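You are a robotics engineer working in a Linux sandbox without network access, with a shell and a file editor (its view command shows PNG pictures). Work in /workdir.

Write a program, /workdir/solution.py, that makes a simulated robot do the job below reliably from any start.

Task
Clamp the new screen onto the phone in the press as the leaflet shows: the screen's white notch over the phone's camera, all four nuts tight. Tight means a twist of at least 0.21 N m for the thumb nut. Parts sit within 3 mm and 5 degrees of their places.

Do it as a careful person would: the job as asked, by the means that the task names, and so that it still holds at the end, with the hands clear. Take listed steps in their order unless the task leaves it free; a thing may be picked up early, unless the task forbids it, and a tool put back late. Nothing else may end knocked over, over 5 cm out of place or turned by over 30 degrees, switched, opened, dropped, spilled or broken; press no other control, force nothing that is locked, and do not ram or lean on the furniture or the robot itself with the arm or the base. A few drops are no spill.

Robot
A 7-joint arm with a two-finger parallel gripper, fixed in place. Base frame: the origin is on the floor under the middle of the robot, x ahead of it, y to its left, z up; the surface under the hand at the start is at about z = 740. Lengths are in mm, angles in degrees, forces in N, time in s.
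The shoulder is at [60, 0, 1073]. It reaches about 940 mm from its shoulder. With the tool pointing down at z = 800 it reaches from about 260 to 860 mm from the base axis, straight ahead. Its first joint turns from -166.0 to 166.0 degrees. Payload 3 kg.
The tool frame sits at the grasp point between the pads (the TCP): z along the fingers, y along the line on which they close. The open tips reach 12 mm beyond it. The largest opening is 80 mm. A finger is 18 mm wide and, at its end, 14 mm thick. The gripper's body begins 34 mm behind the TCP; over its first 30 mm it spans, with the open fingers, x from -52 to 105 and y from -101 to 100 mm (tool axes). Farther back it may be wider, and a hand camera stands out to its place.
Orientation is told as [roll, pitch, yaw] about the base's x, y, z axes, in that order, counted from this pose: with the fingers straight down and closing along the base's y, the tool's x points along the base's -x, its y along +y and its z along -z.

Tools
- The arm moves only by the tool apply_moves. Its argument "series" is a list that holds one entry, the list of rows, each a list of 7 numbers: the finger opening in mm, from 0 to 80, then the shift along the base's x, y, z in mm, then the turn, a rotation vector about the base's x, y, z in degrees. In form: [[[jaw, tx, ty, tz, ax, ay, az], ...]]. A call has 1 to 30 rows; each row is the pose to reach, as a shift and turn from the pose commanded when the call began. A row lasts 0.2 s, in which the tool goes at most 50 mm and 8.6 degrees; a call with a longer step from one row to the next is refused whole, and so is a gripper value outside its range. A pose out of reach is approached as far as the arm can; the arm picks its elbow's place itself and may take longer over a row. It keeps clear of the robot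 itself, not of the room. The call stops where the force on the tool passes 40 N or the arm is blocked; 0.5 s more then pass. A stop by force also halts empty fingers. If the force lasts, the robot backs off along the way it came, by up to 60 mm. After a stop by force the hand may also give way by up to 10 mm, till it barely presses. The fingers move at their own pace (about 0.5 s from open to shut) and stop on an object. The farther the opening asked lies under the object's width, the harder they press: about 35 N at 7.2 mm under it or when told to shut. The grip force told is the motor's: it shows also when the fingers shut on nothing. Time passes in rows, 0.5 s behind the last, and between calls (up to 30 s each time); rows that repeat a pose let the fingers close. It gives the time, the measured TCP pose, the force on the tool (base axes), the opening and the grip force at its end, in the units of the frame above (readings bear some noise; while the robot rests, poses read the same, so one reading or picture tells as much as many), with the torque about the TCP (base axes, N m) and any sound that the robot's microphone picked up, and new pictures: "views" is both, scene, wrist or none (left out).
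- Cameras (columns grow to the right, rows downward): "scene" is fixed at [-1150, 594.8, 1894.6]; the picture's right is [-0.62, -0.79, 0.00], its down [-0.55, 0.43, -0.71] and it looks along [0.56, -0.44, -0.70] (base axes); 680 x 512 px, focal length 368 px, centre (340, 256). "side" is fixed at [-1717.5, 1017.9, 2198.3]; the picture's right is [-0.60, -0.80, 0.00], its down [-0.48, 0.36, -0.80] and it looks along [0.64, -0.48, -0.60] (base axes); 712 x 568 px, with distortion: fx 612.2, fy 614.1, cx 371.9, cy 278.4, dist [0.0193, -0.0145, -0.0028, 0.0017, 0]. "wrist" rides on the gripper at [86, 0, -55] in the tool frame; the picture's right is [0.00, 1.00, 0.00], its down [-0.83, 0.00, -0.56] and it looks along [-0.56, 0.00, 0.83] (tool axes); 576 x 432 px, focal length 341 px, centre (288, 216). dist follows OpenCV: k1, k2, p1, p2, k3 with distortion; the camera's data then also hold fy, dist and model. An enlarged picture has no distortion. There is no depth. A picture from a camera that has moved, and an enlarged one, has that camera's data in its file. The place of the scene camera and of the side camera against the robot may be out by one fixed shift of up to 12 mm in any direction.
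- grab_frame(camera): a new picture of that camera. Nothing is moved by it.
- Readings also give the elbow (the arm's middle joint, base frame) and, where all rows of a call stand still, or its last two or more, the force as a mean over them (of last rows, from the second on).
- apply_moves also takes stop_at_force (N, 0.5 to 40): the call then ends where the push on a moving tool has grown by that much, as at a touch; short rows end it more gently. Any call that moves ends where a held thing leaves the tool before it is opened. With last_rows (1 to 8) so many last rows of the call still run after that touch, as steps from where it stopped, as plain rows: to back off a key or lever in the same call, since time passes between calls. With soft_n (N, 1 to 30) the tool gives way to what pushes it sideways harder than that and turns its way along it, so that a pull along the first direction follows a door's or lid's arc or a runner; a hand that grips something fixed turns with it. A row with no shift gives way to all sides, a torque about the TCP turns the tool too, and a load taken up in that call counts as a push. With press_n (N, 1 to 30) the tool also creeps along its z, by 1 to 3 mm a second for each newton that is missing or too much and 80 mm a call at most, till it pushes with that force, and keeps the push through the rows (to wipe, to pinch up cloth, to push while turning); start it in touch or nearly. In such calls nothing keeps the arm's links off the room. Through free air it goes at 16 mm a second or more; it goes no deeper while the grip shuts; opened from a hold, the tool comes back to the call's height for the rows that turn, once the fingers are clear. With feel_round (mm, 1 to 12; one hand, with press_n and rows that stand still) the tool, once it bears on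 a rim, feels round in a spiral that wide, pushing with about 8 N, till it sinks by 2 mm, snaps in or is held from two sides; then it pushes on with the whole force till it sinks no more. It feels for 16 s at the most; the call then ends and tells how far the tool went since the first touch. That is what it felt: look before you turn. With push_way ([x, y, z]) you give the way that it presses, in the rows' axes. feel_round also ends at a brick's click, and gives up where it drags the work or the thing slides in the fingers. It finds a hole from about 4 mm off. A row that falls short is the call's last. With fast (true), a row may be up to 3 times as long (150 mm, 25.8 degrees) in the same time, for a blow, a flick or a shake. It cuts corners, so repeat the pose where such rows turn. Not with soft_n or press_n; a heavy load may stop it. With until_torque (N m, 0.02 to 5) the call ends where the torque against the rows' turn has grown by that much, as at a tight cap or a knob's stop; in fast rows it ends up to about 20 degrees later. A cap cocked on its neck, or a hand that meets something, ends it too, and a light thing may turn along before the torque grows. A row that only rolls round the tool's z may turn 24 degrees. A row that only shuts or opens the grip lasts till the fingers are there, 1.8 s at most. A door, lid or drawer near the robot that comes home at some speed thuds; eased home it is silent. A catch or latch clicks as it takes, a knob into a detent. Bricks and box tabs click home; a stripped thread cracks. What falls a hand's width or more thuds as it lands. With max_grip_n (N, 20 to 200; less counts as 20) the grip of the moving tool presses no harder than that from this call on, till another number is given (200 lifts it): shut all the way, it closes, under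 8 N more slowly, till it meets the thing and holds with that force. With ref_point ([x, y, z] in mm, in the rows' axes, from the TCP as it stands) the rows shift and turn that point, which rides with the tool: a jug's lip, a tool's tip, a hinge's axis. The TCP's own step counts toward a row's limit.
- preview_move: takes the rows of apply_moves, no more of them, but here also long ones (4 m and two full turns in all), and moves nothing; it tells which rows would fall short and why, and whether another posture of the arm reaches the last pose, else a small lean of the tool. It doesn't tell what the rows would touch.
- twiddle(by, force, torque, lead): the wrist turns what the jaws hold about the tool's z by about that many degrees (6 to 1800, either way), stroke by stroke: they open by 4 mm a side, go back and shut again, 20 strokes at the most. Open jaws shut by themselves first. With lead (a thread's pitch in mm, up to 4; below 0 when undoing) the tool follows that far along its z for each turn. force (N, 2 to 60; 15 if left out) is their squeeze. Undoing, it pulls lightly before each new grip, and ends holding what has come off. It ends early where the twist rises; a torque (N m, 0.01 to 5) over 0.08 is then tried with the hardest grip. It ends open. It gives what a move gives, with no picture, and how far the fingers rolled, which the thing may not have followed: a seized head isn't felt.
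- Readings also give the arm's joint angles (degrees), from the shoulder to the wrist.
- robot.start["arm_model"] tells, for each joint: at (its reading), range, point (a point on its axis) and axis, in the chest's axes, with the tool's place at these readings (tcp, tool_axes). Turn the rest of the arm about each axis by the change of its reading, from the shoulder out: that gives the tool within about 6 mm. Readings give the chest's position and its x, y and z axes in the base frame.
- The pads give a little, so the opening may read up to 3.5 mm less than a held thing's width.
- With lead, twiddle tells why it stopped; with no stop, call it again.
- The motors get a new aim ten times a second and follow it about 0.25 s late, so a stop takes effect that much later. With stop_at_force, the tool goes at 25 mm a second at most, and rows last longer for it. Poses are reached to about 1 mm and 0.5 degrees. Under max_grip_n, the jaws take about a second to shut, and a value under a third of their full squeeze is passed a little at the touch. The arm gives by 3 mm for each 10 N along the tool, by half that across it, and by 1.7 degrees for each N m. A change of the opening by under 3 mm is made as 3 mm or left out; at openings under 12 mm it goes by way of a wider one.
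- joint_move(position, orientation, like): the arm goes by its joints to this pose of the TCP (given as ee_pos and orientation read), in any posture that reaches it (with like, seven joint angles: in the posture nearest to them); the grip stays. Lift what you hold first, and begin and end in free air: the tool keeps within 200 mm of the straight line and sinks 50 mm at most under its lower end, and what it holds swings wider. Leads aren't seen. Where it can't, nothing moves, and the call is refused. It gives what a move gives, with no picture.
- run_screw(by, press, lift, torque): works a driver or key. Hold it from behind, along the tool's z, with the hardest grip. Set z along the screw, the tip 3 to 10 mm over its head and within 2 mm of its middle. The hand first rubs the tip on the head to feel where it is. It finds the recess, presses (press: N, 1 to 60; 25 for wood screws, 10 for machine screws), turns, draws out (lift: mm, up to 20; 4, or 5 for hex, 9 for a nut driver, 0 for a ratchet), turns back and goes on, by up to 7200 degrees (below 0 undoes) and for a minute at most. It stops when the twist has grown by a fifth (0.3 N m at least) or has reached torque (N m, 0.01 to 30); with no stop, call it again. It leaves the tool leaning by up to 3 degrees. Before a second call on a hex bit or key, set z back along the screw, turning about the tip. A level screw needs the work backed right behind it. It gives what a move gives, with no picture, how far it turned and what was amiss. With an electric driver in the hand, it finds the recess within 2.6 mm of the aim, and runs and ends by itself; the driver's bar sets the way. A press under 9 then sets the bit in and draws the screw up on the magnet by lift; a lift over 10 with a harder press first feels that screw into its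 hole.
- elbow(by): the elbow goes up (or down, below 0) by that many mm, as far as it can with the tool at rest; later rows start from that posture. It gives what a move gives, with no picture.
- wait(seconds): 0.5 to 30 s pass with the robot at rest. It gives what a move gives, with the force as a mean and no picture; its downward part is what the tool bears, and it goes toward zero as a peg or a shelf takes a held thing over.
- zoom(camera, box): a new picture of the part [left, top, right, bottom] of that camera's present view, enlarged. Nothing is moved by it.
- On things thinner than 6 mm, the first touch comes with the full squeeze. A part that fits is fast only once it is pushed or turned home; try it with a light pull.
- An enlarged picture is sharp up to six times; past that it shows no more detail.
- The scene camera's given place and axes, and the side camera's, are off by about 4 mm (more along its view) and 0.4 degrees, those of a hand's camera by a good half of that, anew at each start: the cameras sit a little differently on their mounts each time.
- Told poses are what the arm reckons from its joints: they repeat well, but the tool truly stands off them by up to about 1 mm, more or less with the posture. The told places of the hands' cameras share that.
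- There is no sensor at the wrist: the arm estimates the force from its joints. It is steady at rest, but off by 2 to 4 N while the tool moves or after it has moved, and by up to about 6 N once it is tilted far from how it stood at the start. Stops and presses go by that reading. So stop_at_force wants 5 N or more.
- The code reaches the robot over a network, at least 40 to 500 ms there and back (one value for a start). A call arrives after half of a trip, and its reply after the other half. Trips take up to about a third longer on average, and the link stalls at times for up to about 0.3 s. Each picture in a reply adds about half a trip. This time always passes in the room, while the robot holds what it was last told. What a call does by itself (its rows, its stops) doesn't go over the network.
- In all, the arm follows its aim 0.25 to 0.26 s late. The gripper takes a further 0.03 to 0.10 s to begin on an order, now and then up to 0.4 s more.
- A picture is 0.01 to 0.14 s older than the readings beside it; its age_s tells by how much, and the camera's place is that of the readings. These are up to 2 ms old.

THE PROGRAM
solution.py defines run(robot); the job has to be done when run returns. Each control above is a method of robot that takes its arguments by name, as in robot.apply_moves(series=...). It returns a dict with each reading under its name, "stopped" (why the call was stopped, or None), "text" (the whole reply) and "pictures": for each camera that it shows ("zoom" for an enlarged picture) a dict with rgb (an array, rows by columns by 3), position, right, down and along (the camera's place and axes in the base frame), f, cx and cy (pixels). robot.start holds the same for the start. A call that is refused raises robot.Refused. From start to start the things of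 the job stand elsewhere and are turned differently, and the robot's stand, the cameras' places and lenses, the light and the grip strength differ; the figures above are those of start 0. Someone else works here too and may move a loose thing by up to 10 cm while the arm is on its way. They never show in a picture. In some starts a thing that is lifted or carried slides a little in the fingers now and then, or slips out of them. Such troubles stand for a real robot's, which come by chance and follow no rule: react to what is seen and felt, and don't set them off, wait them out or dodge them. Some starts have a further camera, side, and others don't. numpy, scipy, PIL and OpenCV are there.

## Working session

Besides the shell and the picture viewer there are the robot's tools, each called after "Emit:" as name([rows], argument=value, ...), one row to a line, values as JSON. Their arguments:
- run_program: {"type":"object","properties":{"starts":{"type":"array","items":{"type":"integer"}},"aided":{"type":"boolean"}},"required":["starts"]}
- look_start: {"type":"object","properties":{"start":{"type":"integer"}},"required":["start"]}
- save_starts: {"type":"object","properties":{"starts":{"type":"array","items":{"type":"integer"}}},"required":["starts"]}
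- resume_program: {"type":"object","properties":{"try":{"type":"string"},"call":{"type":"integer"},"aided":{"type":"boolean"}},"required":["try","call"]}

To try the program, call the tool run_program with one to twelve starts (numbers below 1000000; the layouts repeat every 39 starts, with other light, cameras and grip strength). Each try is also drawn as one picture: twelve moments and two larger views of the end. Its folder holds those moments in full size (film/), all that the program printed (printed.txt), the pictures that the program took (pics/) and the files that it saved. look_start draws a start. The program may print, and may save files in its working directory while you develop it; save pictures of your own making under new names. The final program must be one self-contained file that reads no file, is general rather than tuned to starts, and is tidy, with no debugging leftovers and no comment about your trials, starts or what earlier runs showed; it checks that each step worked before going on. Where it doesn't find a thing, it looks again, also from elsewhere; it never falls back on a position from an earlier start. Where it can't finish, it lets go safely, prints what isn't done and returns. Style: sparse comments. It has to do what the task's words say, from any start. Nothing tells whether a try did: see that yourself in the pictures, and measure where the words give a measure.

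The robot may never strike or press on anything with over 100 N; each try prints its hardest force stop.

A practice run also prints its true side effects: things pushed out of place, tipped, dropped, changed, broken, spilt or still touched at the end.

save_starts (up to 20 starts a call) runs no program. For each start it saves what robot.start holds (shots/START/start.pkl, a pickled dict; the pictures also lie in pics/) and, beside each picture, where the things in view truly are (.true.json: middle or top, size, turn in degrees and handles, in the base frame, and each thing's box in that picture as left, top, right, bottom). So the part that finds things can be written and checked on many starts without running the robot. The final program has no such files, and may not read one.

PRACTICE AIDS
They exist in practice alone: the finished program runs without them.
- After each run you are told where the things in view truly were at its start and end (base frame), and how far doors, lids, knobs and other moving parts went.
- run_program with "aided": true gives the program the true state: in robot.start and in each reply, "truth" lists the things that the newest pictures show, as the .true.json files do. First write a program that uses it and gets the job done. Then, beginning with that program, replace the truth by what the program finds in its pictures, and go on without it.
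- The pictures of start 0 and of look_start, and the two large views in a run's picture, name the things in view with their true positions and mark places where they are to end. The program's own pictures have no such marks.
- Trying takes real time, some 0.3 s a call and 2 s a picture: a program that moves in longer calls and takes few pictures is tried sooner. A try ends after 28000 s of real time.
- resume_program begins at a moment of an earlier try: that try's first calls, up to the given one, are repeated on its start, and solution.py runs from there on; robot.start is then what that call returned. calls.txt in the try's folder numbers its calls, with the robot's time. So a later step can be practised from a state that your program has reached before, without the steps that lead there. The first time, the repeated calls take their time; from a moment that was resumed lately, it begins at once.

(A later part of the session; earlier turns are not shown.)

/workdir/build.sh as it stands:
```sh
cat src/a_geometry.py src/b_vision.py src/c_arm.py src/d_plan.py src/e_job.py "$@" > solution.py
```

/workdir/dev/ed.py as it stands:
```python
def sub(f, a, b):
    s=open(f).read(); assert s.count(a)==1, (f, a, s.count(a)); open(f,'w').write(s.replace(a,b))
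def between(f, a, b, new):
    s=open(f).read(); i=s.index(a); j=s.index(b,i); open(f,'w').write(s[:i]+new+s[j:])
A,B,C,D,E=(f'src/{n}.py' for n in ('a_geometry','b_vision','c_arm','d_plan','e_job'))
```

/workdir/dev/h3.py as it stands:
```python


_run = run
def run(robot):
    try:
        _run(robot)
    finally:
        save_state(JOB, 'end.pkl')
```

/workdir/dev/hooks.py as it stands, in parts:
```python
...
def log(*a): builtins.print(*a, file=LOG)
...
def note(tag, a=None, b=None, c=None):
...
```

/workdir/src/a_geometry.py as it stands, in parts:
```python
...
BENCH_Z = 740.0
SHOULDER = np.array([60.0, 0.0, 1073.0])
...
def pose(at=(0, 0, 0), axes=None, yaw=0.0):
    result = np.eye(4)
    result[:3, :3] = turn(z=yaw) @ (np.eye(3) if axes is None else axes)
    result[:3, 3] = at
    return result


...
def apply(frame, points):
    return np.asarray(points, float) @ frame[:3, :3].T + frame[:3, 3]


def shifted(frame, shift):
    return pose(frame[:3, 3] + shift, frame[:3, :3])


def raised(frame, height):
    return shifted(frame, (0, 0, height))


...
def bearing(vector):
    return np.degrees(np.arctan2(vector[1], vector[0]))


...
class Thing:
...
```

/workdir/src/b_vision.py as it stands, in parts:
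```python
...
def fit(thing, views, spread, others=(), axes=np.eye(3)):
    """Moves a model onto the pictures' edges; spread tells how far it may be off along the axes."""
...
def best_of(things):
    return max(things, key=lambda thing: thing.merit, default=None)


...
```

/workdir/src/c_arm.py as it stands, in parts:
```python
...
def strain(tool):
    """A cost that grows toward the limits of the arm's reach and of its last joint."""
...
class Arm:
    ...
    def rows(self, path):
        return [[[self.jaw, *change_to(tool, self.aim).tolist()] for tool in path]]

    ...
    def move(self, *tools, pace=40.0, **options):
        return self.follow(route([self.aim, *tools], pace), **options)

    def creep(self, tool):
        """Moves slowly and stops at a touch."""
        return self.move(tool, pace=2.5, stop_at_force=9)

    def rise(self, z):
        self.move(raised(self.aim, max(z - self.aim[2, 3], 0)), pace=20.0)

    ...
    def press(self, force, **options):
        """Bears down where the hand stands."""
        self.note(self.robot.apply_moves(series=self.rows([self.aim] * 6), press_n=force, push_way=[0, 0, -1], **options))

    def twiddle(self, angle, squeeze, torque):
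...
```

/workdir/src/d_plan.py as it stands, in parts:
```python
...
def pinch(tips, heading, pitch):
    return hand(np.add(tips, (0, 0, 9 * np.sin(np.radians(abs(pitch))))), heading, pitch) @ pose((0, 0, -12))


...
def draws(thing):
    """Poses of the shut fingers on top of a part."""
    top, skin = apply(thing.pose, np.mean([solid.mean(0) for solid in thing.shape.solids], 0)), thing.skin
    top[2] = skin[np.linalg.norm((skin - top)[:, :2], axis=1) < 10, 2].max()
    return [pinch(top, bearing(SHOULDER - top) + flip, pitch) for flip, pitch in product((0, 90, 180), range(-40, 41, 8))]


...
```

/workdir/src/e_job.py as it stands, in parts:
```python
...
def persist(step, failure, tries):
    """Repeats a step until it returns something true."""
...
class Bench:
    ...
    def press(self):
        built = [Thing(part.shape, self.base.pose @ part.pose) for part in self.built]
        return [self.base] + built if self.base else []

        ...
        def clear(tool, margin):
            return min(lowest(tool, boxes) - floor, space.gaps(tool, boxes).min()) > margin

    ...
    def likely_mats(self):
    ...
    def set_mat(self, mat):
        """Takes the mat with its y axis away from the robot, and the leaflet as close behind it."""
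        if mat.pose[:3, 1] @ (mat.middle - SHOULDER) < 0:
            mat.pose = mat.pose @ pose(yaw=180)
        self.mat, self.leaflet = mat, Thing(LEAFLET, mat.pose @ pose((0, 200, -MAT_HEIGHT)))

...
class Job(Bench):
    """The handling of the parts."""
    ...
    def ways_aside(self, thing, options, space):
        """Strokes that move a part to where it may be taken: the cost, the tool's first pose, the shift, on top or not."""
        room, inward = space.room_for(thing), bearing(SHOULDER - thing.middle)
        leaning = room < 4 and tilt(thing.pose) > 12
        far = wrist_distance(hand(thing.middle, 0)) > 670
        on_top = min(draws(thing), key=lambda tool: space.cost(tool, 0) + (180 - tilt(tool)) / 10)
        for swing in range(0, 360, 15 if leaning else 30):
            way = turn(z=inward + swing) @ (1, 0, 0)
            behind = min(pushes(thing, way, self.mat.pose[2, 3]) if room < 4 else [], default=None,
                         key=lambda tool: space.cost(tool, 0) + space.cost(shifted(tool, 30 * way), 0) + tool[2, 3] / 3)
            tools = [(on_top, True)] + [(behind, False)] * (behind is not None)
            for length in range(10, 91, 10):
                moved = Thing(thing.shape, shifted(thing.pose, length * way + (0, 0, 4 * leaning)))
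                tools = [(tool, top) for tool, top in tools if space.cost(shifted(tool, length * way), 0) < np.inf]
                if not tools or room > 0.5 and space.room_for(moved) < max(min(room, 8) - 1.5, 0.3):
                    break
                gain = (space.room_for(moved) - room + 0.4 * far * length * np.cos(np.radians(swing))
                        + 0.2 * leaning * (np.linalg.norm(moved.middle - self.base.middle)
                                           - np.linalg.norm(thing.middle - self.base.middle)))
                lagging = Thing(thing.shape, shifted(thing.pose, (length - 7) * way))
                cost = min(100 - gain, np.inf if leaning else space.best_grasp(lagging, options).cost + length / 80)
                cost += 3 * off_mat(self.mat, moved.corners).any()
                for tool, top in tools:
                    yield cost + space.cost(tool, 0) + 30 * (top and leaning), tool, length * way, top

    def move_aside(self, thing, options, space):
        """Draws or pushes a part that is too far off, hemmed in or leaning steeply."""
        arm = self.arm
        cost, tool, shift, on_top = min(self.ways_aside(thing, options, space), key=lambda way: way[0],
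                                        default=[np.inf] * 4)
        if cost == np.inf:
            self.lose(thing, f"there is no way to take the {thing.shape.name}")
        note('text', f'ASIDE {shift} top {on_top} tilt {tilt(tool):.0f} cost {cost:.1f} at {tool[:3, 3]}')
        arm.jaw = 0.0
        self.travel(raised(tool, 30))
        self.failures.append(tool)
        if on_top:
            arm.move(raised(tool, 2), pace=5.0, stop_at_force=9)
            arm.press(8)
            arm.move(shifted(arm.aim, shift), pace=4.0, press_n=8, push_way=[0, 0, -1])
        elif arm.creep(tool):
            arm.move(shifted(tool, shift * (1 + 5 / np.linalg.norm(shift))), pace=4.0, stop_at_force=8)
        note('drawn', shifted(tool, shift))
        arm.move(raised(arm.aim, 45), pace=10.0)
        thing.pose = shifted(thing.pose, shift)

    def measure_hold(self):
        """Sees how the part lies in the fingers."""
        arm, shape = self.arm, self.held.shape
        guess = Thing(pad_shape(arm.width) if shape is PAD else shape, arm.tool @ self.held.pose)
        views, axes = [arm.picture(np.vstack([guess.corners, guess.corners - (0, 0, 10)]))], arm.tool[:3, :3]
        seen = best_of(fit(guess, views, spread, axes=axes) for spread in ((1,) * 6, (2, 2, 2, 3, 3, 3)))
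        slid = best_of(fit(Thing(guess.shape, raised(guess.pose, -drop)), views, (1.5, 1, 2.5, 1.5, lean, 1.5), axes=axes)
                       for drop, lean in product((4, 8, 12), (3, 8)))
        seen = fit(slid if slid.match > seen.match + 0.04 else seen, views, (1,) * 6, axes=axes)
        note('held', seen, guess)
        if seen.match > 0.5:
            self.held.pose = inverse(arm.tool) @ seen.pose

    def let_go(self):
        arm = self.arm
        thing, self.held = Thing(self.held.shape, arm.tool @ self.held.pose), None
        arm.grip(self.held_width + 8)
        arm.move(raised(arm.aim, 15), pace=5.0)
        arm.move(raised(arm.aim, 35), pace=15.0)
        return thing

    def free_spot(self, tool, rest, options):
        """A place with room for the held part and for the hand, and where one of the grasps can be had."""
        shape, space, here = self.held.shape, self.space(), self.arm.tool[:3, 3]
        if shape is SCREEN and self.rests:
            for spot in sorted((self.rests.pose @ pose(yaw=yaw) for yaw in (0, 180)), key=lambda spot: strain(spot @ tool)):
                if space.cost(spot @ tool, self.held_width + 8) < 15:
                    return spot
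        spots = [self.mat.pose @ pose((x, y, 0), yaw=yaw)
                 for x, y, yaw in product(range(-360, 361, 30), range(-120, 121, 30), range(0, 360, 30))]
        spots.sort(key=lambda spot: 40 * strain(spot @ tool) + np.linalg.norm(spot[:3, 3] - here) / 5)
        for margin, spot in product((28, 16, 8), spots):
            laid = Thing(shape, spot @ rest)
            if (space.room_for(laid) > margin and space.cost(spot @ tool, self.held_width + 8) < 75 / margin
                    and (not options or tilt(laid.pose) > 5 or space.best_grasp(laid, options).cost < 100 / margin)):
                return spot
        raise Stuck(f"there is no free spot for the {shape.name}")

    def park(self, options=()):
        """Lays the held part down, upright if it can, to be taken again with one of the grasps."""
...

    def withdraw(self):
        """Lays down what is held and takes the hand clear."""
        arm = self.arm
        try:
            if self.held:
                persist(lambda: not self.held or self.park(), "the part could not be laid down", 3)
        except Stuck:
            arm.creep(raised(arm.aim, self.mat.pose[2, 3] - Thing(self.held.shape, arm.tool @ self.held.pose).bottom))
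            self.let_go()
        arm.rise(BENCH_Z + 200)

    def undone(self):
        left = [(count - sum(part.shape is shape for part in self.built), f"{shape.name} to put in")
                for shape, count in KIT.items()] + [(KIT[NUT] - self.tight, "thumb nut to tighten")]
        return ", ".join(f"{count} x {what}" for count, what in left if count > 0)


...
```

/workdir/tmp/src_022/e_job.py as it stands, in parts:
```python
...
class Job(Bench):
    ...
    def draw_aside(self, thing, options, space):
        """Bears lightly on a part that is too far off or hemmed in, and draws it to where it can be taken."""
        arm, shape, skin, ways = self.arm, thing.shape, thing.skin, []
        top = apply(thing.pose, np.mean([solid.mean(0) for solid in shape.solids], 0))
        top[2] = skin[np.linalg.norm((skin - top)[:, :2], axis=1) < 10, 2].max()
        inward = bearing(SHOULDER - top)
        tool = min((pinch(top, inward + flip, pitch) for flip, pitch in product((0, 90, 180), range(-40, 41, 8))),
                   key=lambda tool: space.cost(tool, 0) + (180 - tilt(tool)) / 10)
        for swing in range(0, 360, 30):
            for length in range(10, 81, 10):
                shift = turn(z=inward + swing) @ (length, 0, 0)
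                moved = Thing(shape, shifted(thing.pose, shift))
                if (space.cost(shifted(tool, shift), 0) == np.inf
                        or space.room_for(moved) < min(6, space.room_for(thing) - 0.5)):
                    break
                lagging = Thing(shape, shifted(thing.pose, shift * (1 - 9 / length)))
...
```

```bash
cd /workdir && cut -c1-230 runs/028_start4/log.txt | head -60
```

```text
saved state7.pkl 931.2
['stopped', 'text', '2.02 times; it has an f, cx and cy of its own', 'truth', 'pictures']
935.8 UNWIND [125.9, 9.0, -63.9, 124.3, 23.3, 58.3, 57.0]
951.3 parts: bridge[210, 453, 763]0.94/82 bridge[211, 453, 763]0.93/82 bridge[210, 453, 763]0.93/81
951.3 parts: nut[500, 82, 753]0.95 nut[431, 168, 754]0.94 nut[513, 177, 754]0.93 bridge[634, 240, 762]0.93 nut[543, 258, 754]0.90 bridge[211, 453, 763]0.93/82
951.3 PLAN clamp bridge cost 35.3 tips [41.38  1.9  16.  ] pitch 90 tilt 26 open 46 twist 34 wd 311
969.3   hover: match 0.98 at [210.88 453.59 762.69] moved [ 0.35  0.7  -0.13] [ 0.16 -0.3   0.02] err [ 0.88 -0.41  0.69] yaw 48 tilt 82 #4
976.2   down: off [-0.53  0.25 -0.17] [ 0.45 -0.15  0.29] F [0.8, -0.7, 0.9] w 45.6 0.2 q7 -171.7 
977.9   gripped: off [-0.33  0.05 -0.37] [ 0.33 -0.09  0.34] F [0.5, -0.9, 1.0] w 31.8 19.7 q7 -171.7 
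979.7   park: match 1.00 at [224.92 400.09 798.43] moved [0. 0. 0.] [0. 0. 0.]  #4
988.5     stop: stopped in row 17: the held thing left the tool; the commanded pose is now the measured one [223.3, 408.1, 858.7] [-0.8, 4.0, 0.9]
988.5 SLIP [223.3 408.1 858.7] w 0.0 stopped in row 17: the held thing left the tool; the commanded pose is now the measured one
!! Trying again: the clamp bridge slipped out of the fingers.
990.5 UNWIND [128.4, 37.2, -60.8, 116.3, 15.0, 86.7, -28.7]
1010.9 parts: bridge[221, 395, 757]0.95/82 bridge[221, 395, 757]0.95/82 bridge[221, 395, 757]0.95/82
1010.9 parts: nut[500, 82, 753]0.95 nut[431, 168, 754]0.94 nut[513, 177, 754]0.93 bridge[634, 240, 762]0.93 nut[543, 258, 754]0.90 bridge[221, 395, 757]0.95/82
1010.9 PLAN clamp bridge cost 34.9 tips [41.38  1.9  16.  ] pitch 90 tilt 19 open 46 twist 16 wd 270
1029.0   hover: match 0.96 at [221.28 395.54 756.78] moved [ 0.69  0.36 -0.17] [ 0.21 -0.11 -0.02] err [ 1.28 -0.46  0.78] yaw -10 tilt 82 #8
1035.6   down: off [ 0.39 -0.52  0.41] [ 0.15 -0.06 -0.01] F [0.1, 0.2, 0.7] w 45.9 0.1 q7 -50.9 
1037.2   gripped: off [ 0.39 -0.52  0.51] [ 0.14 -0.15 -0.05] F [0.5, 0.0, 0.9] w 31.8 19.5 q7 -50.9 
1039.0   park: match 1.00 at [224.92 357.66 798.43] moved [0. 0. 0.] [0. 0. 0.]  #8
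1049.3   held: match 0.97 at [225.23 356.86 824.22] moved [ 0.67 -0.99  0.34] [ 0.2   0.46 -0.12] err [ 0.23 -0.14  1.22] yaw -105 tilt 91 #9
1062.9 parts: nut[500, 82, 753]0.95 nut[431, 168, 754]0.94 nut[513, 177, 754]0.93 bridge[634, 240, 762]0.93 nut[543, 258, 754]0.90 bridge[224, 357, 798]0.92/90
1062.9 PLAN clamp bridge cost 15.0 tips [-6.36  0.   20.64] pitch 45 tilt 45 open 36 twist 102 wd 379
1062.9 UNWIND [119.9, -19.6, -51.7, 140.4, -17.3, 72.5, 4.8]
1079.0   hover: match 0.98 at [224.77 357.07 798.65] moved [0.69 0.39 0.68] [ 0.13  0.28 -0.63] err [ 0.77 -0.93  0.65] yaw -105 tilt 90 #11
1086.0   down: off [-0.02  0.57  0.12] [ 0.15  0.27 -0.23] F [2.2, 2.5, 2.2] w 35.7 0.0 q7 -159.3 
1087.6   gripped: off [-0.02  0.47  0.12] [ 0.13  0.17 -0.13] F [2.4, 2.5, 2.3] w 21.9 19.7 q7 -159.3 
1089.5   park: match 1.00 at [246.13 336.45 762.43] moved [0. 0. 0.] [0. 0. 0.]  #11
1100.0   held: match 0.52 at [247.41 336.94 786.44] moved [ 1.33  0.62 -1.28] [-0.44  0.5   0.15] err [ 4.41 13.94  2.44] yaw 165 tilt 4 #12
1104.3     stop: stopped in row 11: the force on the tool changed by as much as was asked; the commanded pose now lies on the r [247.6, 337.8, 779.9] [-0.1, 5.2, 1.8]
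1113.2 parts: nut[500, 82, 753]0.95 nut[431, 168, 754]0.94 nut[513, 177, 754]0.93 bridge[634, 240, 762]0.93 nut[543, 258, 754]0.90 bridge[244, 323, 763]0.99
1113.2 PLAN clamp bridge cost 2.1 tips [ 0.   0.  23.8] pitch 0 tilt 0 open 36 twist 15 wd 296
1120.4   hover: match 0.98 at [244.75 322.35 762.82] moved [ 0.57 -0.49  0.07] [ 0.    0.   -0.17] err [ 0.75 -1.65  0.82] yaw 165 tilt 0 #14
1127.2   down: off [-0.25  0.25  0.18] [ 0.19 -0.05 -0.09] F [0.2, -0.1, 0.4] w 36.3 0.0 q7 -33.6 
1128.8   gripped: off [-0.25  0.25  0.08] [-0.17  0.15  0.01] F [-0.8, 0.7, 0.1] w 21.6 20.5 q7 -33.3 
1136.9   held: match 0.97 at [332.36 502.83 826.15] moved [ 0.87 -0.3  -4.28] [-0.05  0.39  0.11] err [ 1.36 -1.17  1.15] yaw 152 tilt 0 #15
1136.9   base: match 0.94 at [308.5  514.63 774.01] moved [-0.3  -0.48  0.21] [0.  0.  0.2] err [ 0.5  -0.37  1.01] yaw 152 tilt 0 #16
1150.2   seated: off [ 0.07  0.23 -0.16] [0.53 0.19 0.19] F [0.9, 0.9, 3.1] w 21.3 19.8 q7 -14.9 
1155.5   check: match 0.98 at [330.93 503.27 774.47] moved [-0.5   0.88 -0.55] [ 0.04 -0.52  0.17] err [ 0.93 -0.73  0.47] yaw 152 tilt 0 #17
!! DONE
```

```bash
cd /workdir && cp -r src tmp/src_028 && python3 - <<'EOF'
exec(open('dev/ed.py').read())
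sub(E,"arm.move(shifted(arm.aim, shift), pace=4.0, press_n=8, push_way=[0, 0, -1])","arm.move(shifted(arm.aim, shift), pace=4.0, press_n=8, push_way=[0, 0, -1], stop_at_force=15)")
between(E,"    def withdraw(self):","    def undone(self):",'''    def withdraw(self):
        """Lays down what is held and takes the hand clear."""
        arm = self.arm
        try:
            persist(lambda: not self.held or self.park(), "the part could not be laid down", 4)
        except (Stuck, self.robot.Refused):
            if self.held:
                bottom = Thing(self.held.shape, arm.tool @ self.held.pose).bottom
                arm.creep(raised(arm.aim, self.mat.pose[2, 3] - bottom))
                self.let_go()
        arm.rise(BENCH_Z + 200)

''')
EOF
cat > dev/h4.py <<'EOF'

def run(robot):
    job=Job(robot); arm=job.arm
    job.set_mat(next(job.likely_mats()))
    p=apply(job.mat.pose,(0,-150,0)); arm.jaw=0.0
    t=pinch(p,bearing(p-SHOULDER),0)
    arm.move(raised(t,200)); arm.move(raised(t,40)); arm.move(raised(t,2),pace=5.0,stop_at_force=9); arm.press(8); note('pressed',t)
    arm.move(shifted(arm.aim,job.mat.pose[:3,0]*40),pace=4.0,press_n=8,push_way=[0,0,-1],stop_at_force=15); note('drawn',t)
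    log(arm.reply['text'][:600])
    arm.rise(900)
EOF
sh build.sh dev/hooks.py dev/h4.py; awk 'length>120{print FILENAME": "FNR": "length}' src/*.py
```

```text
src/c_arm.py: 119: 122
src/c_arm.py: 125: 202
src/d_plan.py: 77: 122
src/e_job.py: 380: 123
src/e_job.py: 431: 122
src/e_job.py: 450: 124
```

Emit:
run_program(starts=[0], aided=true)

```text
start 0: the program ran to its end; ended at 14 s after 6 calls; force stops 0; side effects: none; picture: runs/029_start0/film.png
truly, at the start (base frame, mm): press base middle [291.0, 439.0, 773.0], turned -151.0 degrees; corner guide middle [30.0, 546.0, 756.0], turned 138.0 degrees; corner guide middle [59.0, 614.0, 756.0], turned -9.0 degrees; corner guide middle [115.0, 663.0, 756.0], turned 156.0 degrees; corner guide middle [-16.0, 508.0, 753.0], turned 1.0 degrees; screenless phone middle [238.0, 689.0, 750.0], turned -50.0 degrees; new screen middle [166.0, 583.0, 755.0], turned -45.0 degrees; rubber press pad middle [626.0, 260.0, 751.0], turned -156.0 degrees; clamp bridge middle [396.0, 337.0, 762.0], turned 130.0 degrees; clamp bridge middle [514.0, 21.0, 759.0], turned -96.0 degrees; thumb nut middle [540.0, 123.0, 753.0], turned 91.0 degrees; thumb nut middle [407.0, 189.0, 753.0], turned 40.0 degrees; thumb nut middle [670.0, 187.0, 753.0], turned 55.0 degrees; thumb nut middle [470.0, 288.0, 753.0], turned -86.0 degrees; grey work mat middle [318.0, 431.0, 747.0], turned -45.0 degrees
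truly, at the end (base frame, mm): press base middle [291.0, 439.0, 773.0], turned -151.0 degrees; corner guide middle [30.0, 546.0, 756.0], turned 138.0 degrees; corner guide middle [59.0, 614.0, 756.0], turned -9.0 degrees; corner guide middle [115.0, 663.0, 756.0], turned 156.0 degrees; corner guide middle [-16.0, 508.0, 753.0], turned 1.0 degrees; screenless phone middle [238.0, 689.0, 750.0], turned -50.0 degrees; new screen middle [166.0, 583.0, 755.0], turned -45.0 degrees; rubber press pad middle [626.0, 260.0, 751.0], turned -156.0 degrees; clamp bridge middle [396.0, 337.0, 762.0], turned 130.0 degrees; clamp bridge middle [515.0, 21.0, 759.0], turned -96.0 degrees; thumb nut middle [540.0, 123.0, 753.0], turned 91.0 degrees; thumb nut middle [407.0, 189.0, 753.0], turned 40.0 degrees; thumb nut middle [670.0, 187.0, 753.0], turned 55.0 degrees; thumb nut middle [470.0, 288.0, 753.0], turned -86.0 degrees; grey work mat middle [318.0, 431.0, 747.0], turned -45.0 degrees
```

```bash
cd /workdir && cut -c1-230 runs/029_start0/log.txt | head -30; python3 - <<'EOF'
exec(open('dev/ed.py').read())
sub(C,'''        self.note(self.robot.apply_moves(series=self.rows([self.aim] * 6), press_n=force, push_way=[0, 0, -1], **options))
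''','''        rows = self.rows([self.aim] * 6)
        self.note(self.robot.apply_moves(series=rows, press_n=force, push_way=[0, 0, -1], **options))
''')
sub(D,'''    return [pinch(top, bearing(SHOULDER - top) + flip, pitch) for flip, pitch in product((0, 90, 180), range(-40, 41, 8))]
''','''    inward = bearing(SHOULDER - top)
    return [pinch(top, inward + flip, pitch) for flip, pitch in product((0, 90, 180), range(-40, 41, 8))]
''')
sub(E,'"""Strokes that move a part to where it may be taken: the cost, the tool\'s first pose, the shift, on top or not."""','"""Strokes that move a part to where it may be taken: cost, first pose, shift, and whether from on top."""')
sub(E,'''        slid = best_of(fit(Thing(guess.shape, raised(guess.pose, -drop)), views, (1.5, 1, 2.5, 1.5, lean, 1.5), axes=axes)
                       for drop, lean in product((4, 8, 12), (3, 8)))
''','''        lower = [Thing(guess.shape, raised(guess.pose, -drop)) for drop in (4, 8, 12)]
        slid = best_of(fit(thing, views, (1.5, 1, 2.5, 1.5, lean, 1.5), axes=axes)
                       for thing, lean in product(lower, (3, 8)))
''')
sub(E,'''            for spot in sorted((self.rests.pose @ pose(yaw=yaw) for yaw in (0, 180)), key=lambda spot: strain(spot @ tool)):
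''','''            spots = [self.rests.pose @ pose(yaw=yaw) for yaw in (0, 180)]
            for spot in sorted(spots, key=lambda spot: strain(spot @ tool)):
''')
EOF
sh build.sh dev/hooks.py dev/h3.py; cat dev/sum.py
```

```text
9.1   pressed: off [ 0.35 -0.36  0.1 ] [0.04 0.09 0.07] F [0.1, -1.5, 6.2] w 0.0 27.1 q7 12.9 
10.5     stop: stopped in row 4: the force on the tool changed by as much as was asked; the commanded pose now lies on the ro [228.7, 332.0, 758.2] [1.2, 0.1, 0.0]
10.5   drawn: off [ 4.45 -3.76  0.2 ] [ 0.09  0.18 -0.03] F [1.2, 0.1, 0.0] w 0.0 27.3 q7 12.1 stopped in row 4: the force on the tool changed by as much as was aske
t: 10.5
ee_pos: [228.7, 332.0, 758.2]
orientation: [0.2, 0.0, 63.9]
force: [1.2, 0.1, 0.0]
torque: [0.04, 0.14, -0.07]
gripper_width: 0.0
grasp_force: 27.3
joint angles: [54.9, 19.4, 3.8, 157.2, -17.5, 3.6, 12.1]
elbow: [160.1, 153.0, 1343.8]
joints allow a turn about the tool's z of: [170.0, -260.0]
chest position: [0.2, -0.0, 1073.0]
chest axes: [[1.0, -0.0001, 0.0], [0.0001, 1.0, 0.0002], [0.0, -0.0002, 1.0]]
stopped in row 4: the force on the tool changed by as much as was asked; the commanded pose now lies on the row's line, as far along as the tool got
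import pickle,json,glob,numpy as np
for i in range(29):
    s=pickle.load(open(f'shots/{i}/start.pkl','rb'))
    th={}
    for c in ['scene','wrist','side']:
        try: t=json.load(open(f'shots/{i}/pics/000_{c}.true.json'))
        except: continue
        for x in t['things']: th[(x['name'],tuple(x['centre']))]=x
    print('==',i,s['ee_pos'],s['orientation'],s['chest position'],s['joint angles'],list(s['pictures']), s['pictures']['scene']['position'],s['pictures']['wrist']['f'],s['pictures']['wrist']['rgb'].shape)
    for k,x in th.items():
        c=x['centre']
        print('   ',x['name'],c,x['size'],x['yaw'],x['tilt'],x['foot_top_z'],'r=%.0f'%np.hypot(c[0]-60,c[1]))
```

```bash
cd /workdir && sed -i 's/push_way=\[0, 0, -1\], stop_at_force=15)/push_way=[0, 0, -1], stop_at_force=22)/' src/e_job.py && sh build.sh dev/hooks.py dev/h3.py && cat > dev/brief.sh <<'EOF'
# usage: brief.sh run  -> notable lines of each try
for d in runs/$1_*; do echo "== $d"; grep -E "^!!|UNWIND|SLIP|ASIDE|nopath|short|preview|stop: .*40 N|park:|felt|RESULT|heard|sound" $d/log.txt | grep -v "^[0-9.]* ee_pos" | cut -c1-${2:-200}; done
EOF
```

```text
(no output)
```

Emit:
run_program(starts=[8,10,11,12], aided=true)

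```text
start 8: the program ran to its end; ended at 531 s after 382 calls; force stops 0; side effects: none; picture: runs/030_start8/film.png
truly, at the start (base frame, mm): press base middle [257.0, 463.0, 773.0], turned -18.0 degrees; corner guide middle [-92.0, 695.0, 756.0], turned 156.0 degrees; corner guide middle [106.0, 351.0, 756.0], turned 139.0 degrees; corner guide middle [1.0, 523.0, 756.0], turned -51.0 degrees; corner guide middle [-33.0, 564.0, 756.0], turned -112.0 degrees; screenless phone middle [146.0, 663.0, 750.0], turned -65.0 degrees; new screen middle [95.0, 583.0, 755.0], turned -45.0 degrees; rubber press pad middle [474.0, 354.0, 751.0], turned -48.0 degrees; clamp bridge middle [226.0, 269.0, 762.0], turned 62.0 degrees; clamp bridge middle [433.0, 171.0, 762.0], turned 30.0 degrees; thumb nut middle [553.0, 188.0, 753.0], turned -59.0 degrees; thumb nut middle [334.0, 156.0, 753.0], turned -84.0 degrees; thumb nut middle [450.0, 28.0, 753.0], turned 177.0 degrees; thumb nut middle [518.0, 266.0, 753.0], turned 151.0 degrees; grey work mat middle [247.0, 431.0, 747.0], turned -45.0 degrees; screen press leaflet middle [517.0, 627.0, 873.0], turned -53.0 degrees
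truly, at the end (base frame, mm): press base middle [256.0, 463.0, 773.0], turned -18.0 degrees; corner guide middle [208.0, 509.0, 768.0], turned 72.0 degrees; corner guide middle [190.0, 455.0, 768.0], turned 161.0 degrees; corner guide middle [323.0, 471.0, 768.0], turned -19.0 degrees; corner guide middle [305.0, 417.0, 768.0], turned -109.0 degrees; screenless phone middle [256.0, 463.0, 762.0], turned -18.0 degrees; new screen middle [257.0, 463.0, 768.0], turned -18.0 degrees; rubber press pad middle [257.0, 464.0, 774.0], turned -18.0 degrees; clamp bridge middle [281.0, 455.0, 774.0], turned -18.0 degrees; clamp bridge middle [232.0, 471.0, 774.0], turned -19.0 degrees; thumb nut middle [553.0, 188.0, 753.0], turned -59.0 degrees; thumb nut middle [268.0, 415.0, 800.0], turned -100.0 degrees; thumb nut middle [450.0, 28.0, 753.0], turned 177.0 degrees; thumb nut middle [518.0, 266.0, 753.0], turned 151.0 degrees; grey work mat middle [248.0, 431.0, 747.0], turned -45.0 degrees; screen press leaflet middle [517.0, 627.0, 873.0], turned -53.0 degrees
[385.1] Trying again: the thumb nut has moved in the fingers.
[524.2] Trying again: the hand could not get where it was sent.
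[524.2] Trying again: the hand could not get where it was sent.
[524.2] Trying again: the hand could not get where it was sent.
[524.2] Trying again: the hand could not get where it was sent.
[524.2] Trying again: the hand could not get where it was sent.
[524.2] Trying again: the hand could not get where it was sent.
[524.2] Trying again: the hand could not get where it was sent.
[524.2] Trying again: the hand could not get where it was sent.
[524.2] Trying again: the hand could not get where it was sent.
[524.2] Stopped: a nut does not run down its stud.
[530.8] Not done: 3 x thumb nut to put in, 4 x thumb nut to tighten.

start 10: the program ran to its end; ended at 736 s after 409 calls; force stops 0; side effects: none; picture: runs/030_start10/film.png
truly, at the start (base frame, mm): press base middle [364.0, 476.0, 773.0], turned 20.0 degrees; corner guide middle [217.0, 512.0, 756.0], turned 15.0 degrees; corner guide middle [172.0, 615.0, 756.0], turned -61.0 degrees; corner guide middle [84.0, 681.0, 756.0], turned 51.0 degrees; corner guide middle [-46.0, 701.0, 756.0], turned 43.0 degrees; screenless phone middle [267.0, 769.0, 750.0], turned 133.0 degrees; new screen middle [202.0, 689.0, 755.0], turned -45.0 degrees; rubber press pad middle [639.0, 422.0, 751.0], turned -61.0 degrees; clamp bridge middle [456.0, 392.0, 762.0], turned -41.0 degrees; clamp bridge middle [716.0, 301.0, 759.0], turned -131.0 degrees; thumb nut middle [607.0, 298.0, 753.0], turned -43.0 degrees; thumb nut middle [508.0, 280.0, 753.0], turned 65.0 degrees; thumb nut middle [443.0, 258.0, 753.0], turned -80.0 degrees; thumb nut middle [530.0, 390.0, 753.0], turned 163.0 degrees
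truly, at the end (base frame, mm): press base middle [364.0, 476.0, 773.0], turned 20.0 degrees; corner guide middle [431.0, 470.0, 768.0], turned -69.0 degrees; corner guide middle [317.0, 428.0, 768.0], turned -160.0 degrees; corner guide middle [412.0, 523.0, 768.0], turned 20.0 degrees; corner guide middle [297.0, 482.0, 768.0], turned 111.0 degrees; screenless phone middle [364.0, 476.0, 762.0], turned 20.0 degrees; new screen middle [364.0, 476.0, 768.0], turned 20.0 degrees; rubber press pad middle [365.0, 476.0, 774.0], turned -160.0 degrees; clamp bridge middle [340.0, 467.0, 774.0], turned 20.0 degrees; clamp bridge middle [388.0, 485.0, 774.0], turned 20.0 degrees; thumb nut middle [607.0, 298.0, 753.0], turned -43.0 degrees; thumb nut middle [508.0, 280.0, 753.0], turned 65.0 degrees; thumb nut middle [443.0, 258.0, 753.0], turned -80.0 degrees; thumb nut middle [374.0, 524.0, 800.0], turned 176.0 degrees; grey work mat middle [354.0, 537.0, 747.0], turned -45.0 degrees; screen press leaflet middle [515.0, 830.0, 873.0], turned -40.0 degrees
[364.3] Trying again: the fingers did not get hold of the clamp bridge.
[405.8] Trying again: the clamp bridge slipped out of the fingers.
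[451.4] Trying again: the clamp bridge slipped out of the fingers.
[698.0] Trying again: the hand could not get where it was sent.
[698.0] Trying again: the hand could not get where it was sent.
[698.0] Trying again: the hand could not get where it was sent.
[698.0] Trying again: the hand could not get where it was sent.
[698.0] Trying again: the hand could not get where it was sent.
[698.0] Trying again: the hand could not get where it was sent.
[698.0] Trying again: the hand could not get where it was sent.
[698.0] Trying again: the hand could not get where it was sent.
[698.0] Trying again: the hand could not get where it was sent.
[698.0] Stopped: a nut does not run down its stud.
[735.5] Not done: 3 x thumb nut to put in, 4 x thumb nut to tighten.

start 11: the program ran to its end; ended at 553 s after 412 calls; force stops 0; side effects: none; picture: runs/030_start11/film.png
truly, at the start (base frame, mm): press base middle [359.0, 501.0, 773.0], turned -32.0 degrees; corner guide middle [207.0, 501.0, 756.0], turned -136.0 degrees; corner guide middle [53.0, 698.0, 756.0], turned 175.0 degrees; corner guide middle [115.0, 395.0, 756.0], turned -68.0 degrees; corner guide middle [45.0, 626.0, 756.0], turned -175.0 degrees; screenless phone middle [240.0, 658.0, 750.0], turned -41.0 degrees; new screen middle [166.0, 583.0, 755.0], turned -45.0 degrees; rubber press pad middle [592.0, 346.0, 751.0], turned -61.0 degrees; clamp bridge middle [194.0, 400.0, 762.0], turned 64.0 degrees; clamp bridge middle [448.0, 186.0, 762.0], turned -83.0 degrees; thumb nut middle [462.0, 83.0, 753.0], turned -72.0 degrees; thumb nut middle [636.0, 253.0, 753.0], turned 15.0 degrees; thumb nut middle [346.0, 188.0, 753.0], turned -76.0 degrees; thumb nut middle [613.0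, 186.0, 753.0], turned -138.0 degrees; grey work mat middle [318.0, 431.0, 747.0], turned -45.0 degrees
truly, at the end (base frame, mm): press base middle [359.0, 500.0, 773.0], turned -32.0 degrees; corner guide middle [395.0, 444.0, 768.0], turned -123.0 degrees; corner guide middle [425.0, 492.0, 768.0], turned -35.0 degrees; corner guide middle [323.0, 557.0, 768.0], turned 58.0 degrees; corner guide middle [292.0, 508.0, 768.0], turned 147.0 degrees; screenless phone middle [359.0, 500.0, 762.0], turned -32.0 degrees; new screen middle [359.0, 501.0, 768.0], turned -32.0 degrees; rubber press pad middle [359.0, 501.0, 774.0], turned -32.0 degrees; clamp bridge middle [381.0, 486.0, 774.0], turned -32.0 degrees; clamp bridge middle [337.0, 514.0, 774.0], turned -33.0 degrees; thumb nut middle [636.0, 253.0, 753.0], turned 15.0 degrees; thumb nut middle [358.0, 451.0, 800.0], turned -107.0 degrees; thumb nut middle [613.0, 186.0, 753.0], turned -138.0 degrees; grey work mat middle [318.0, 431.0, 747.0], turned -45.0 degrees; screen press leaflet middle [471.0, 725.0, 873.0], turned -47.0 degrees
[164.8] Trying again: the hand could not get where it was sent.
[292.4] Trying again: the fingers did not get hold of the press pad.
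[546.0] Trying again: the hand could not get where it was sent.
[546.0] Trying again: the hand could not get where it was sent.
[546.0] Trying again: the hand could not get where it was sent.
[546.0] Trying again: the hand could not get where it was sent.
[546.0] Trying again: the hand could not get where it was sent.
[546.0] Trying again: the hand could not get where it was sent.
[546.0] Trying again: the hand could not get where it was sent.
[546.0] Trying again: the hand could not get where it was sent.
[546.0] Trying again: the hand could not get where it was sent.
[546.0] Stopped: a nut does not run down its stud.
[553.3] Not done: 3 x thumb nut to put in, 4 x thumb nut to tighten.

start 12: the program ran to its end; ended at 624 s after 354 calls; force stops 0; side effects: none; picture: runs/030_start12/film.png
truly, at the start (base frame, mm): press base middle [413.0, 513.0, 773.0], turned -164.0 degrees; corner guide middle [-31.0, 684.0, 756.0], turned 111.0 degrees; corner guide middle [155.0, 649.0, 756.0], turned 94.0 degrees; corner guide middle [237.0, 507.0, 756.0], turned -129.0 degrees; corner guide middle [141.0, 517.0, 756.0], turned -112.0 degrees; screenless phone middle [292.0, 762.0, 750.0], turned 60.0 degrees; new screen middle [237.0, 654.0, 755.0], turned -45.0 degrees; rubber press pad middle [687.0, 404.0, 751.0], turned 44.0 degrees; clamp bridge middle [387.0, 332.0, 762.0], turned 37.0 degrees; clamp bridge middle [641.0, 188.0, 759.0], turned 40.0 degrees; thumb nut middle [445.0, 255.0, 753.0], turned 69.0 degrees; thumb nut middle [677.0, 274.0, 753.0], turned -35.0 degrees; thumb nut middle [626.0, 317.0, 753.0], turned 79.0 degrees; thumb nut middle [699.0, 226.0, 753.0], turned -137.0 degrees; grey work mat middle [389.0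, 502.0, 747.0], turned -45.0 degrees
truly, at the end (base frame, mm): press base middle [413.0, 513.0, 773.0], turned -164.0 degrees; corner guide middle [464.0, 558.0, 768.0], turned 19.0 degrees; corner guide middle [479.0, 502.0, 768.0], turned -74.0 degrees; corner guide middle [363.0, 469.0, 768.0], turned -164.0 degrees; corner guide middle [347.0, 525.0, 768.0], turned 106.0 degrees; screenless phone middle [413.0, 513.0, 762.0], turned 16.0 degrees; new screen middle [414.0, 514.0, 768.0], turned 16.0 degrees; rubber press pad middle [414.0, 514.0, 774.0], turned 15.0 degrees; clamp bridge middle [388.0, 506.0, 774.0], turned 16.0 degrees; clamp bridge middle [438.0, 520.0, 774.0], turned -164.0 degrees; thumb nut middle [426.0, 561.0, 800.0], turned 83.0 degrees; thumb nut middle [677.0, 274.0, 753.0], turned -35.0 degrees; thumb nut middle [626.0, 317.0, 753.0], turned 79.0 degrees; thumb nut middle [699.0, 226.0, 753.0], turned -137.0 degrees; grey work mat middle [389.0, 502.0, 747.0], turned -45.0 degrees; screen press leaflet middle [561.0, 771.0, 873.0], turned -46.0 degrees
[584.1] Trying again: the hand could not get where it was sent.
[584.1] Trying again: the hand could not get where it was sent.
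[584.1] Trying again: the hand could not get where it was sent.
[584.1] Trying again: the hand could not get where it was sent.
[584.1] Trying again: the hand could not get where it was sent.
[584.1] Trying again: the hand could not get where it was sent.
[584.1] Trying again: the hand could not get where it was sent.
[584.1] Trying again: the hand could not get where it was sent.
[584.1] Trying again: the hand could not get where it was sent.
[584.1] Stopped: a nut does not run down its stud.
[623.5] Not done: 3 x thumb nut to put in, 4 x thumb nut to tighten.
```

```bash
cd /workdir; for s in 8 10 11 12; do echo == $s; grep -B4 -m1 -A2 "nopath" <(tail -150 runs/030_start$s/log.txt) | cut -c1-520; done; sed -n '/^16[0-9]\./p' runs/030_start11/log.txt | cut -c1-520 | head -12
```

```text
== 8
524.2     preview (16 rows, q [57.8, -8.8, 5.7, 140.5, 0.9, 48.0, 59.5], twist -60->130): would fall short: row 15, 16 (row 15: the arm would meet the robot's body; short by 4.0 mm and 76.0 degrees; another posture of the arm reaches the last pose)
524.2     preview (16 rows, q [57.8, -8.8, 5.7, 140.5, 0.9, 48.0, 59.5], twist -60->130): would fall short: row 15, 16 (row 15: the arm would meet the robot's body; short by 4.0 mm and 77.0 degrees; another posture of the arm reaches the last pose)
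524.2     preview (16 rows, q [57.8, -8.8, 5.7, 140.5, 0.9, 48.0, 59.5], twist -60->130): would fall short: row 15, 16 (row 15: the arm would meet the robot's body; short by 6.0 mm and 76.0 degrees; another posture of the arm reaches the last pose)
524.2     preview (16 rows, q [57.8, -8.8, 5.7, 140.5, 0.9, 48.0, 59.5], twist -60->130): would fall short: row 15, 16 (row 15: the arm would meet the robot's body; short by 6.0 mm and 77.0 degrees; another posture of the arm reaches the last pose)
524.2   nopath: off [  0.18  -0.09 154.82] [ -0.42  -0.21 169.82] F [0.3, -1.6, -0.4] w 37.4 0.0 q7 59.5 
!! Trying again: the hand could not get where it was sent.
524.2     preview (29 rows, q [57.8, -8.8, 5.7, 140.5, 0.9, 48.0, 59.5], twist -60->130): would fall short: row 27, 28, 29 (row 27: the arm would meet the robot's body; short by 1.0 mm and 77.0 degrees; another posture of the arm reaches the last pose)
== 10
698.0     preview (16 rows, q [71.1, 30.5, -12.3, 113.2, 11.3, 37.7, 62.4], twist -71->130): would fall short: row 14, 15, 16 (row 14: joint 7 at its end (1 is at the shoulder); short by 3.0 mm and 88.0 degrees; another posture of the arm reaches the last pose)
698.0     preview (16 rows, q [71.1, 30.5, -12.3, 113.2, 11.3, 37.7, 62.4], twist -71->130): would fall short: row 14, 15, 16 (row 14: joint 7 at its end (1 is at the shoulder); short by 3.0 mm and 86.0 degrees; another posture of the arm reaches the last pose)
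698.0     preview (16 rows, q [71.1, 30.5, -12.3, 113.2, 11.3, 37.7, 62.4], twist -71->130): would fall short: row 14, 15, 16 (row 14: joint 7 at its end (1 is at the shoulder); short by 6.0 mm and 90.0 degrees; another posture of the arm reaches the last pose)
698.0     preview (16 rows, q [71.1, 30.5, -12.3, 113.2, 11.3, 37.7, 62.4], twist -71->130): would fall short: row 14, 15, 16 (row 14: joint 7 at its end (1 is at the shoulder); short by 6.0 mm and 85.0 degrees; another posture of the arm reaches the last pose)
698.0   nopath: off [-1.09 -0.73 -3.73] [  0.99   0.12 159.85] F [0.4, 0.0, 1.1] w 40.6 0.1 q7 62.4 
!! Trying again: the hand could not get where it was sent.
698.0     preview (15 rows, q [71.1, 30.5, -12.3, 113.2, 11.3, 37.7, 62.4], twist -71->130): would fall short: row 13, 14, 15 (row 13: joint 7 at its end (1 is at the shoulder); short by 0.0 mm and 88.0 degrees; another posture of the arm reaches the last pose)
== 11
546.0     preview (16 rows, q [56.7, 3.6, -0.2, 125.5, 0.0, 50.7, 60.2], twist -60->130): would fall short: row 15, 16 (row 15: joint 7 at its end (1 is at the shoulder); short by 3.0 mm and 69.0 degrees; another posture of the arm reaches the last pose)
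546.0     preview (16 rows, q [56.7, 3.6, -0.2, 125.5, 0.0, 50.7, 60.2], twist -60->130): would fall short: row 15, 16 (row 15: joint 7 at its end (1 is at the shoulder); short by 3.0 mm and 69.0 degrees; another posture of the arm reaches the last pose)
546.0     preview (16 rows, q [56.7, 3.6, -0.2, 125.5, 0.0, 50.7, 60.2], twist -60->130): would fall short: row 15, 16 (row 15: joint 7 at its end (1 is at the shoulder); short by 5.0 mm and 69.0 degrees; another posture of the arm reaches the last pose)
546.0     preview (16 rows, q [56.7, 3.6, -0.2, 125.5, 0.0, 50.7, 60.2], twist -60->130): would fall short: row 15, 16 (row 15: joint 7 at its end (1 is at the shoulder); short by 5.0 mm and 69.0 degrees; another posture of the arm reaches the last pose)
546.0   nopath: off [ -0.26  -1.55 153.36] [ -0.15  -0.15 169.76] F [-0.3, -0.6, -3.7] w 37.4 0.1 q7 60.2 
!! Trying again: the hand could not get where it was sent.
546.0     preview (29 rows, q [56.7, 3.6, -0.2, 125.5, 0.0, 50.7, 60.2], twist -60->130): would fall short: row 27, 28, 29 (row 27: joint 7 at its end (1 is at the shoulder); short by 1.0 mm and 69.0 degrees; another posture of the arm reaches the last pose)
== 12
584.1     preview (16 rows, q [71.3, 39.5, -16.0, 98.7, 14.2, 44.0, 62.2], twist -71->130): would fall short: row 14, 15, 16 (row 14: joint 7 at its end (1 is at the shoulder); short by 3.0 mm and 94.0 degrees; another posture of the arm reaches the last pose)
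584.1     preview (16 rows, q [71.3, 39.5, -16.0, 98.7, 14.2, 44.0, 62.2], twist -71->130): would fall short: row 14, 15, 16 (row 14: joint 7 at its end (1 is at the shoulder); short by 3.0 mm and 90.0 degrees; another posture of the arm reaches the last pose)
584.1     preview (16 rows, q [71.3, 39.5, -16.0, 98.7, 14.2, 44.0, 62.2], twist -71->130): would fall short: row 8, 9, 10, 14, 15, 16 (row 8: the arm is stretched; short by 24.0 mm and 10.0 degrees; another posture of the arm reaches the last pose)
584.1     preview (16 rows, q [71.3, 39.5, -16.0, 98.7, 14.2, 44.0, 62.2], twist -71->130): would fall short: row 14, 15, 16 (row 14: joint 7 at its end (1 is at the shoulder); short by 6.0 mm and 89.0 degrees; another posture of the arm reaches the last pose)
584.1   nopath: off [-1.57 -1.12 -5.18] [ -0.27   0.3  159.35] F [0.2, -0.5, -1.1] w 40.5 0.1 q7 62.2 
!! Trying again: the hand could not get where it was sent.
584.1     preview (15 rows, q [71.3, 39.5, -16.0, 98.7, 14.2, 44.0, 62.2], twist -71->130): would fall short: row 13, 14, 15 (row 13: joint 7 at its end (1 is at the shoulder); short by 0.0 mm and 93.0 degrees; another posture of the arm reaches the last pose)
164.8     preview (16 rows, q [88.8, 30.6, 3.0, 86.0, -1.9, 63.5, -83.2], twist 84->-85): would fall short: row 14, 15, 16 (row 14: joint 7 at its end (1 is at the shoulder); short by 4.0 mm and 39.0 degrees; another posture of the arm reaches the last pose)
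164.8     preview (17 rows, q [88.8, 30.6, 3.0, 86.0, -1.9, 63.5, -83.2], twist 84->-85): would fall short: row 15, 16, 17 (row 15: joint 7 at its end (1 is at the shoulder); short by 4.0 mm and 39.0 degrees; another posture of the arm reaches the last pose)
164.8     preview (17 rows, q [88.8, 30.6, 3.0, 86.0, -1.9, 63.5, -83.2], twist 84->-85): would fall short: row 15, 16, 17 (row 15: joint 7 at its end (1 is at the shoulder); short by 3.0 mm and 38.0 degrees; another posture of the arm reaches the last pose)
164.8     preview (17 rows, q [88.8, 30.6, 3.0, 86.0, -1.9, 63.5, -83.2], twist 84->-85): would fall short: row 15, 16, 17 (row 15: joint 7 at its end (1 is at the shoulder); short by 5.0 mm and 40.0 degrees; another posture of the arm reaches the last pose)
164.8     preview (17 rows, q [88.8, 30.6, 3.0, 86.0, -1.9, 63.5, -83.2], twist 84->-85): would fall short: row 15, 16, 17 (row 15: joint 7 at its end (1 is at the shoulder); short by 3.0 mm and 37.0 degrees; another posture of the arm reaches the last pose)
164.8     preview (16 rows, q [88.8, 30.6, 3.0, 86.0, -1.9, 63.5, -83.2], twist 84->-85): would fall short: row 14, 15, 16 (row 14: joint 7 at its end (1 is at the shoulder); short by 4.0 mm and 39.0 degrees; another posture of the arm reaches the last pose)
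164.8     preview (17 rows, q [88.8, 30.6, 3.0, 86.0, -1.9, 63.5, -83.2], twist 84->-85): would fall short: row 15, 16, 17 (row 15: joint 7 at its end (1 is at the shoulder); short by 4.0 mm and 39.0 degrees; another posture of the arm reaches the last pose)
164.8     preview (17 rows, q [88.8, 30.6, 3.0, 86.0, -1.9, 63.5, -83.2], twist 84->-85): would fall short: row 15, 16, 17 (row 15: joint 7 at its end (1 is at the shoulder); short by 3.0 mm and 38.0 degrees; another posture of the arm reaches the last pose)
164.8     preview (17 rows, q [88.8, 30.6, 3.0, 86.0, -1.9, 63.5, -83.2], twist 84->-85): would fall short: row 15, 16, 17 (row 15: joint 7 at its end (1 is at the shoulder); short by 5.0 mm and 40.0 degrees; another posture of the arm reaches the last pose)
164.8     preview (17 rows, q [88.8, 30.6, 3.0, 86.0, -1.9, 63.5, -83.2], twist 84->-85): would fall short: row 15, 16, 17 (row 15: joint 7 at its end (1 is at the shoulder); short by 3.0 mm and 37.0 degrees; another posture of the arm reaches the last pose)
164.8   nopath: off [-385.51  209.55  164.81] [   0.35   -0.25 -152.32] F [-1.0, 0.8, -0.4] w 25.5 40.9 q7 -83.2 
164.8   park: match 1.00 at [ 68.29 684.52 757.96] moved [0. 0. 0.] [0. 0. 0.] err [ 15.29 -13.48   1.96] yaw 175 tilt 0 #27
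```

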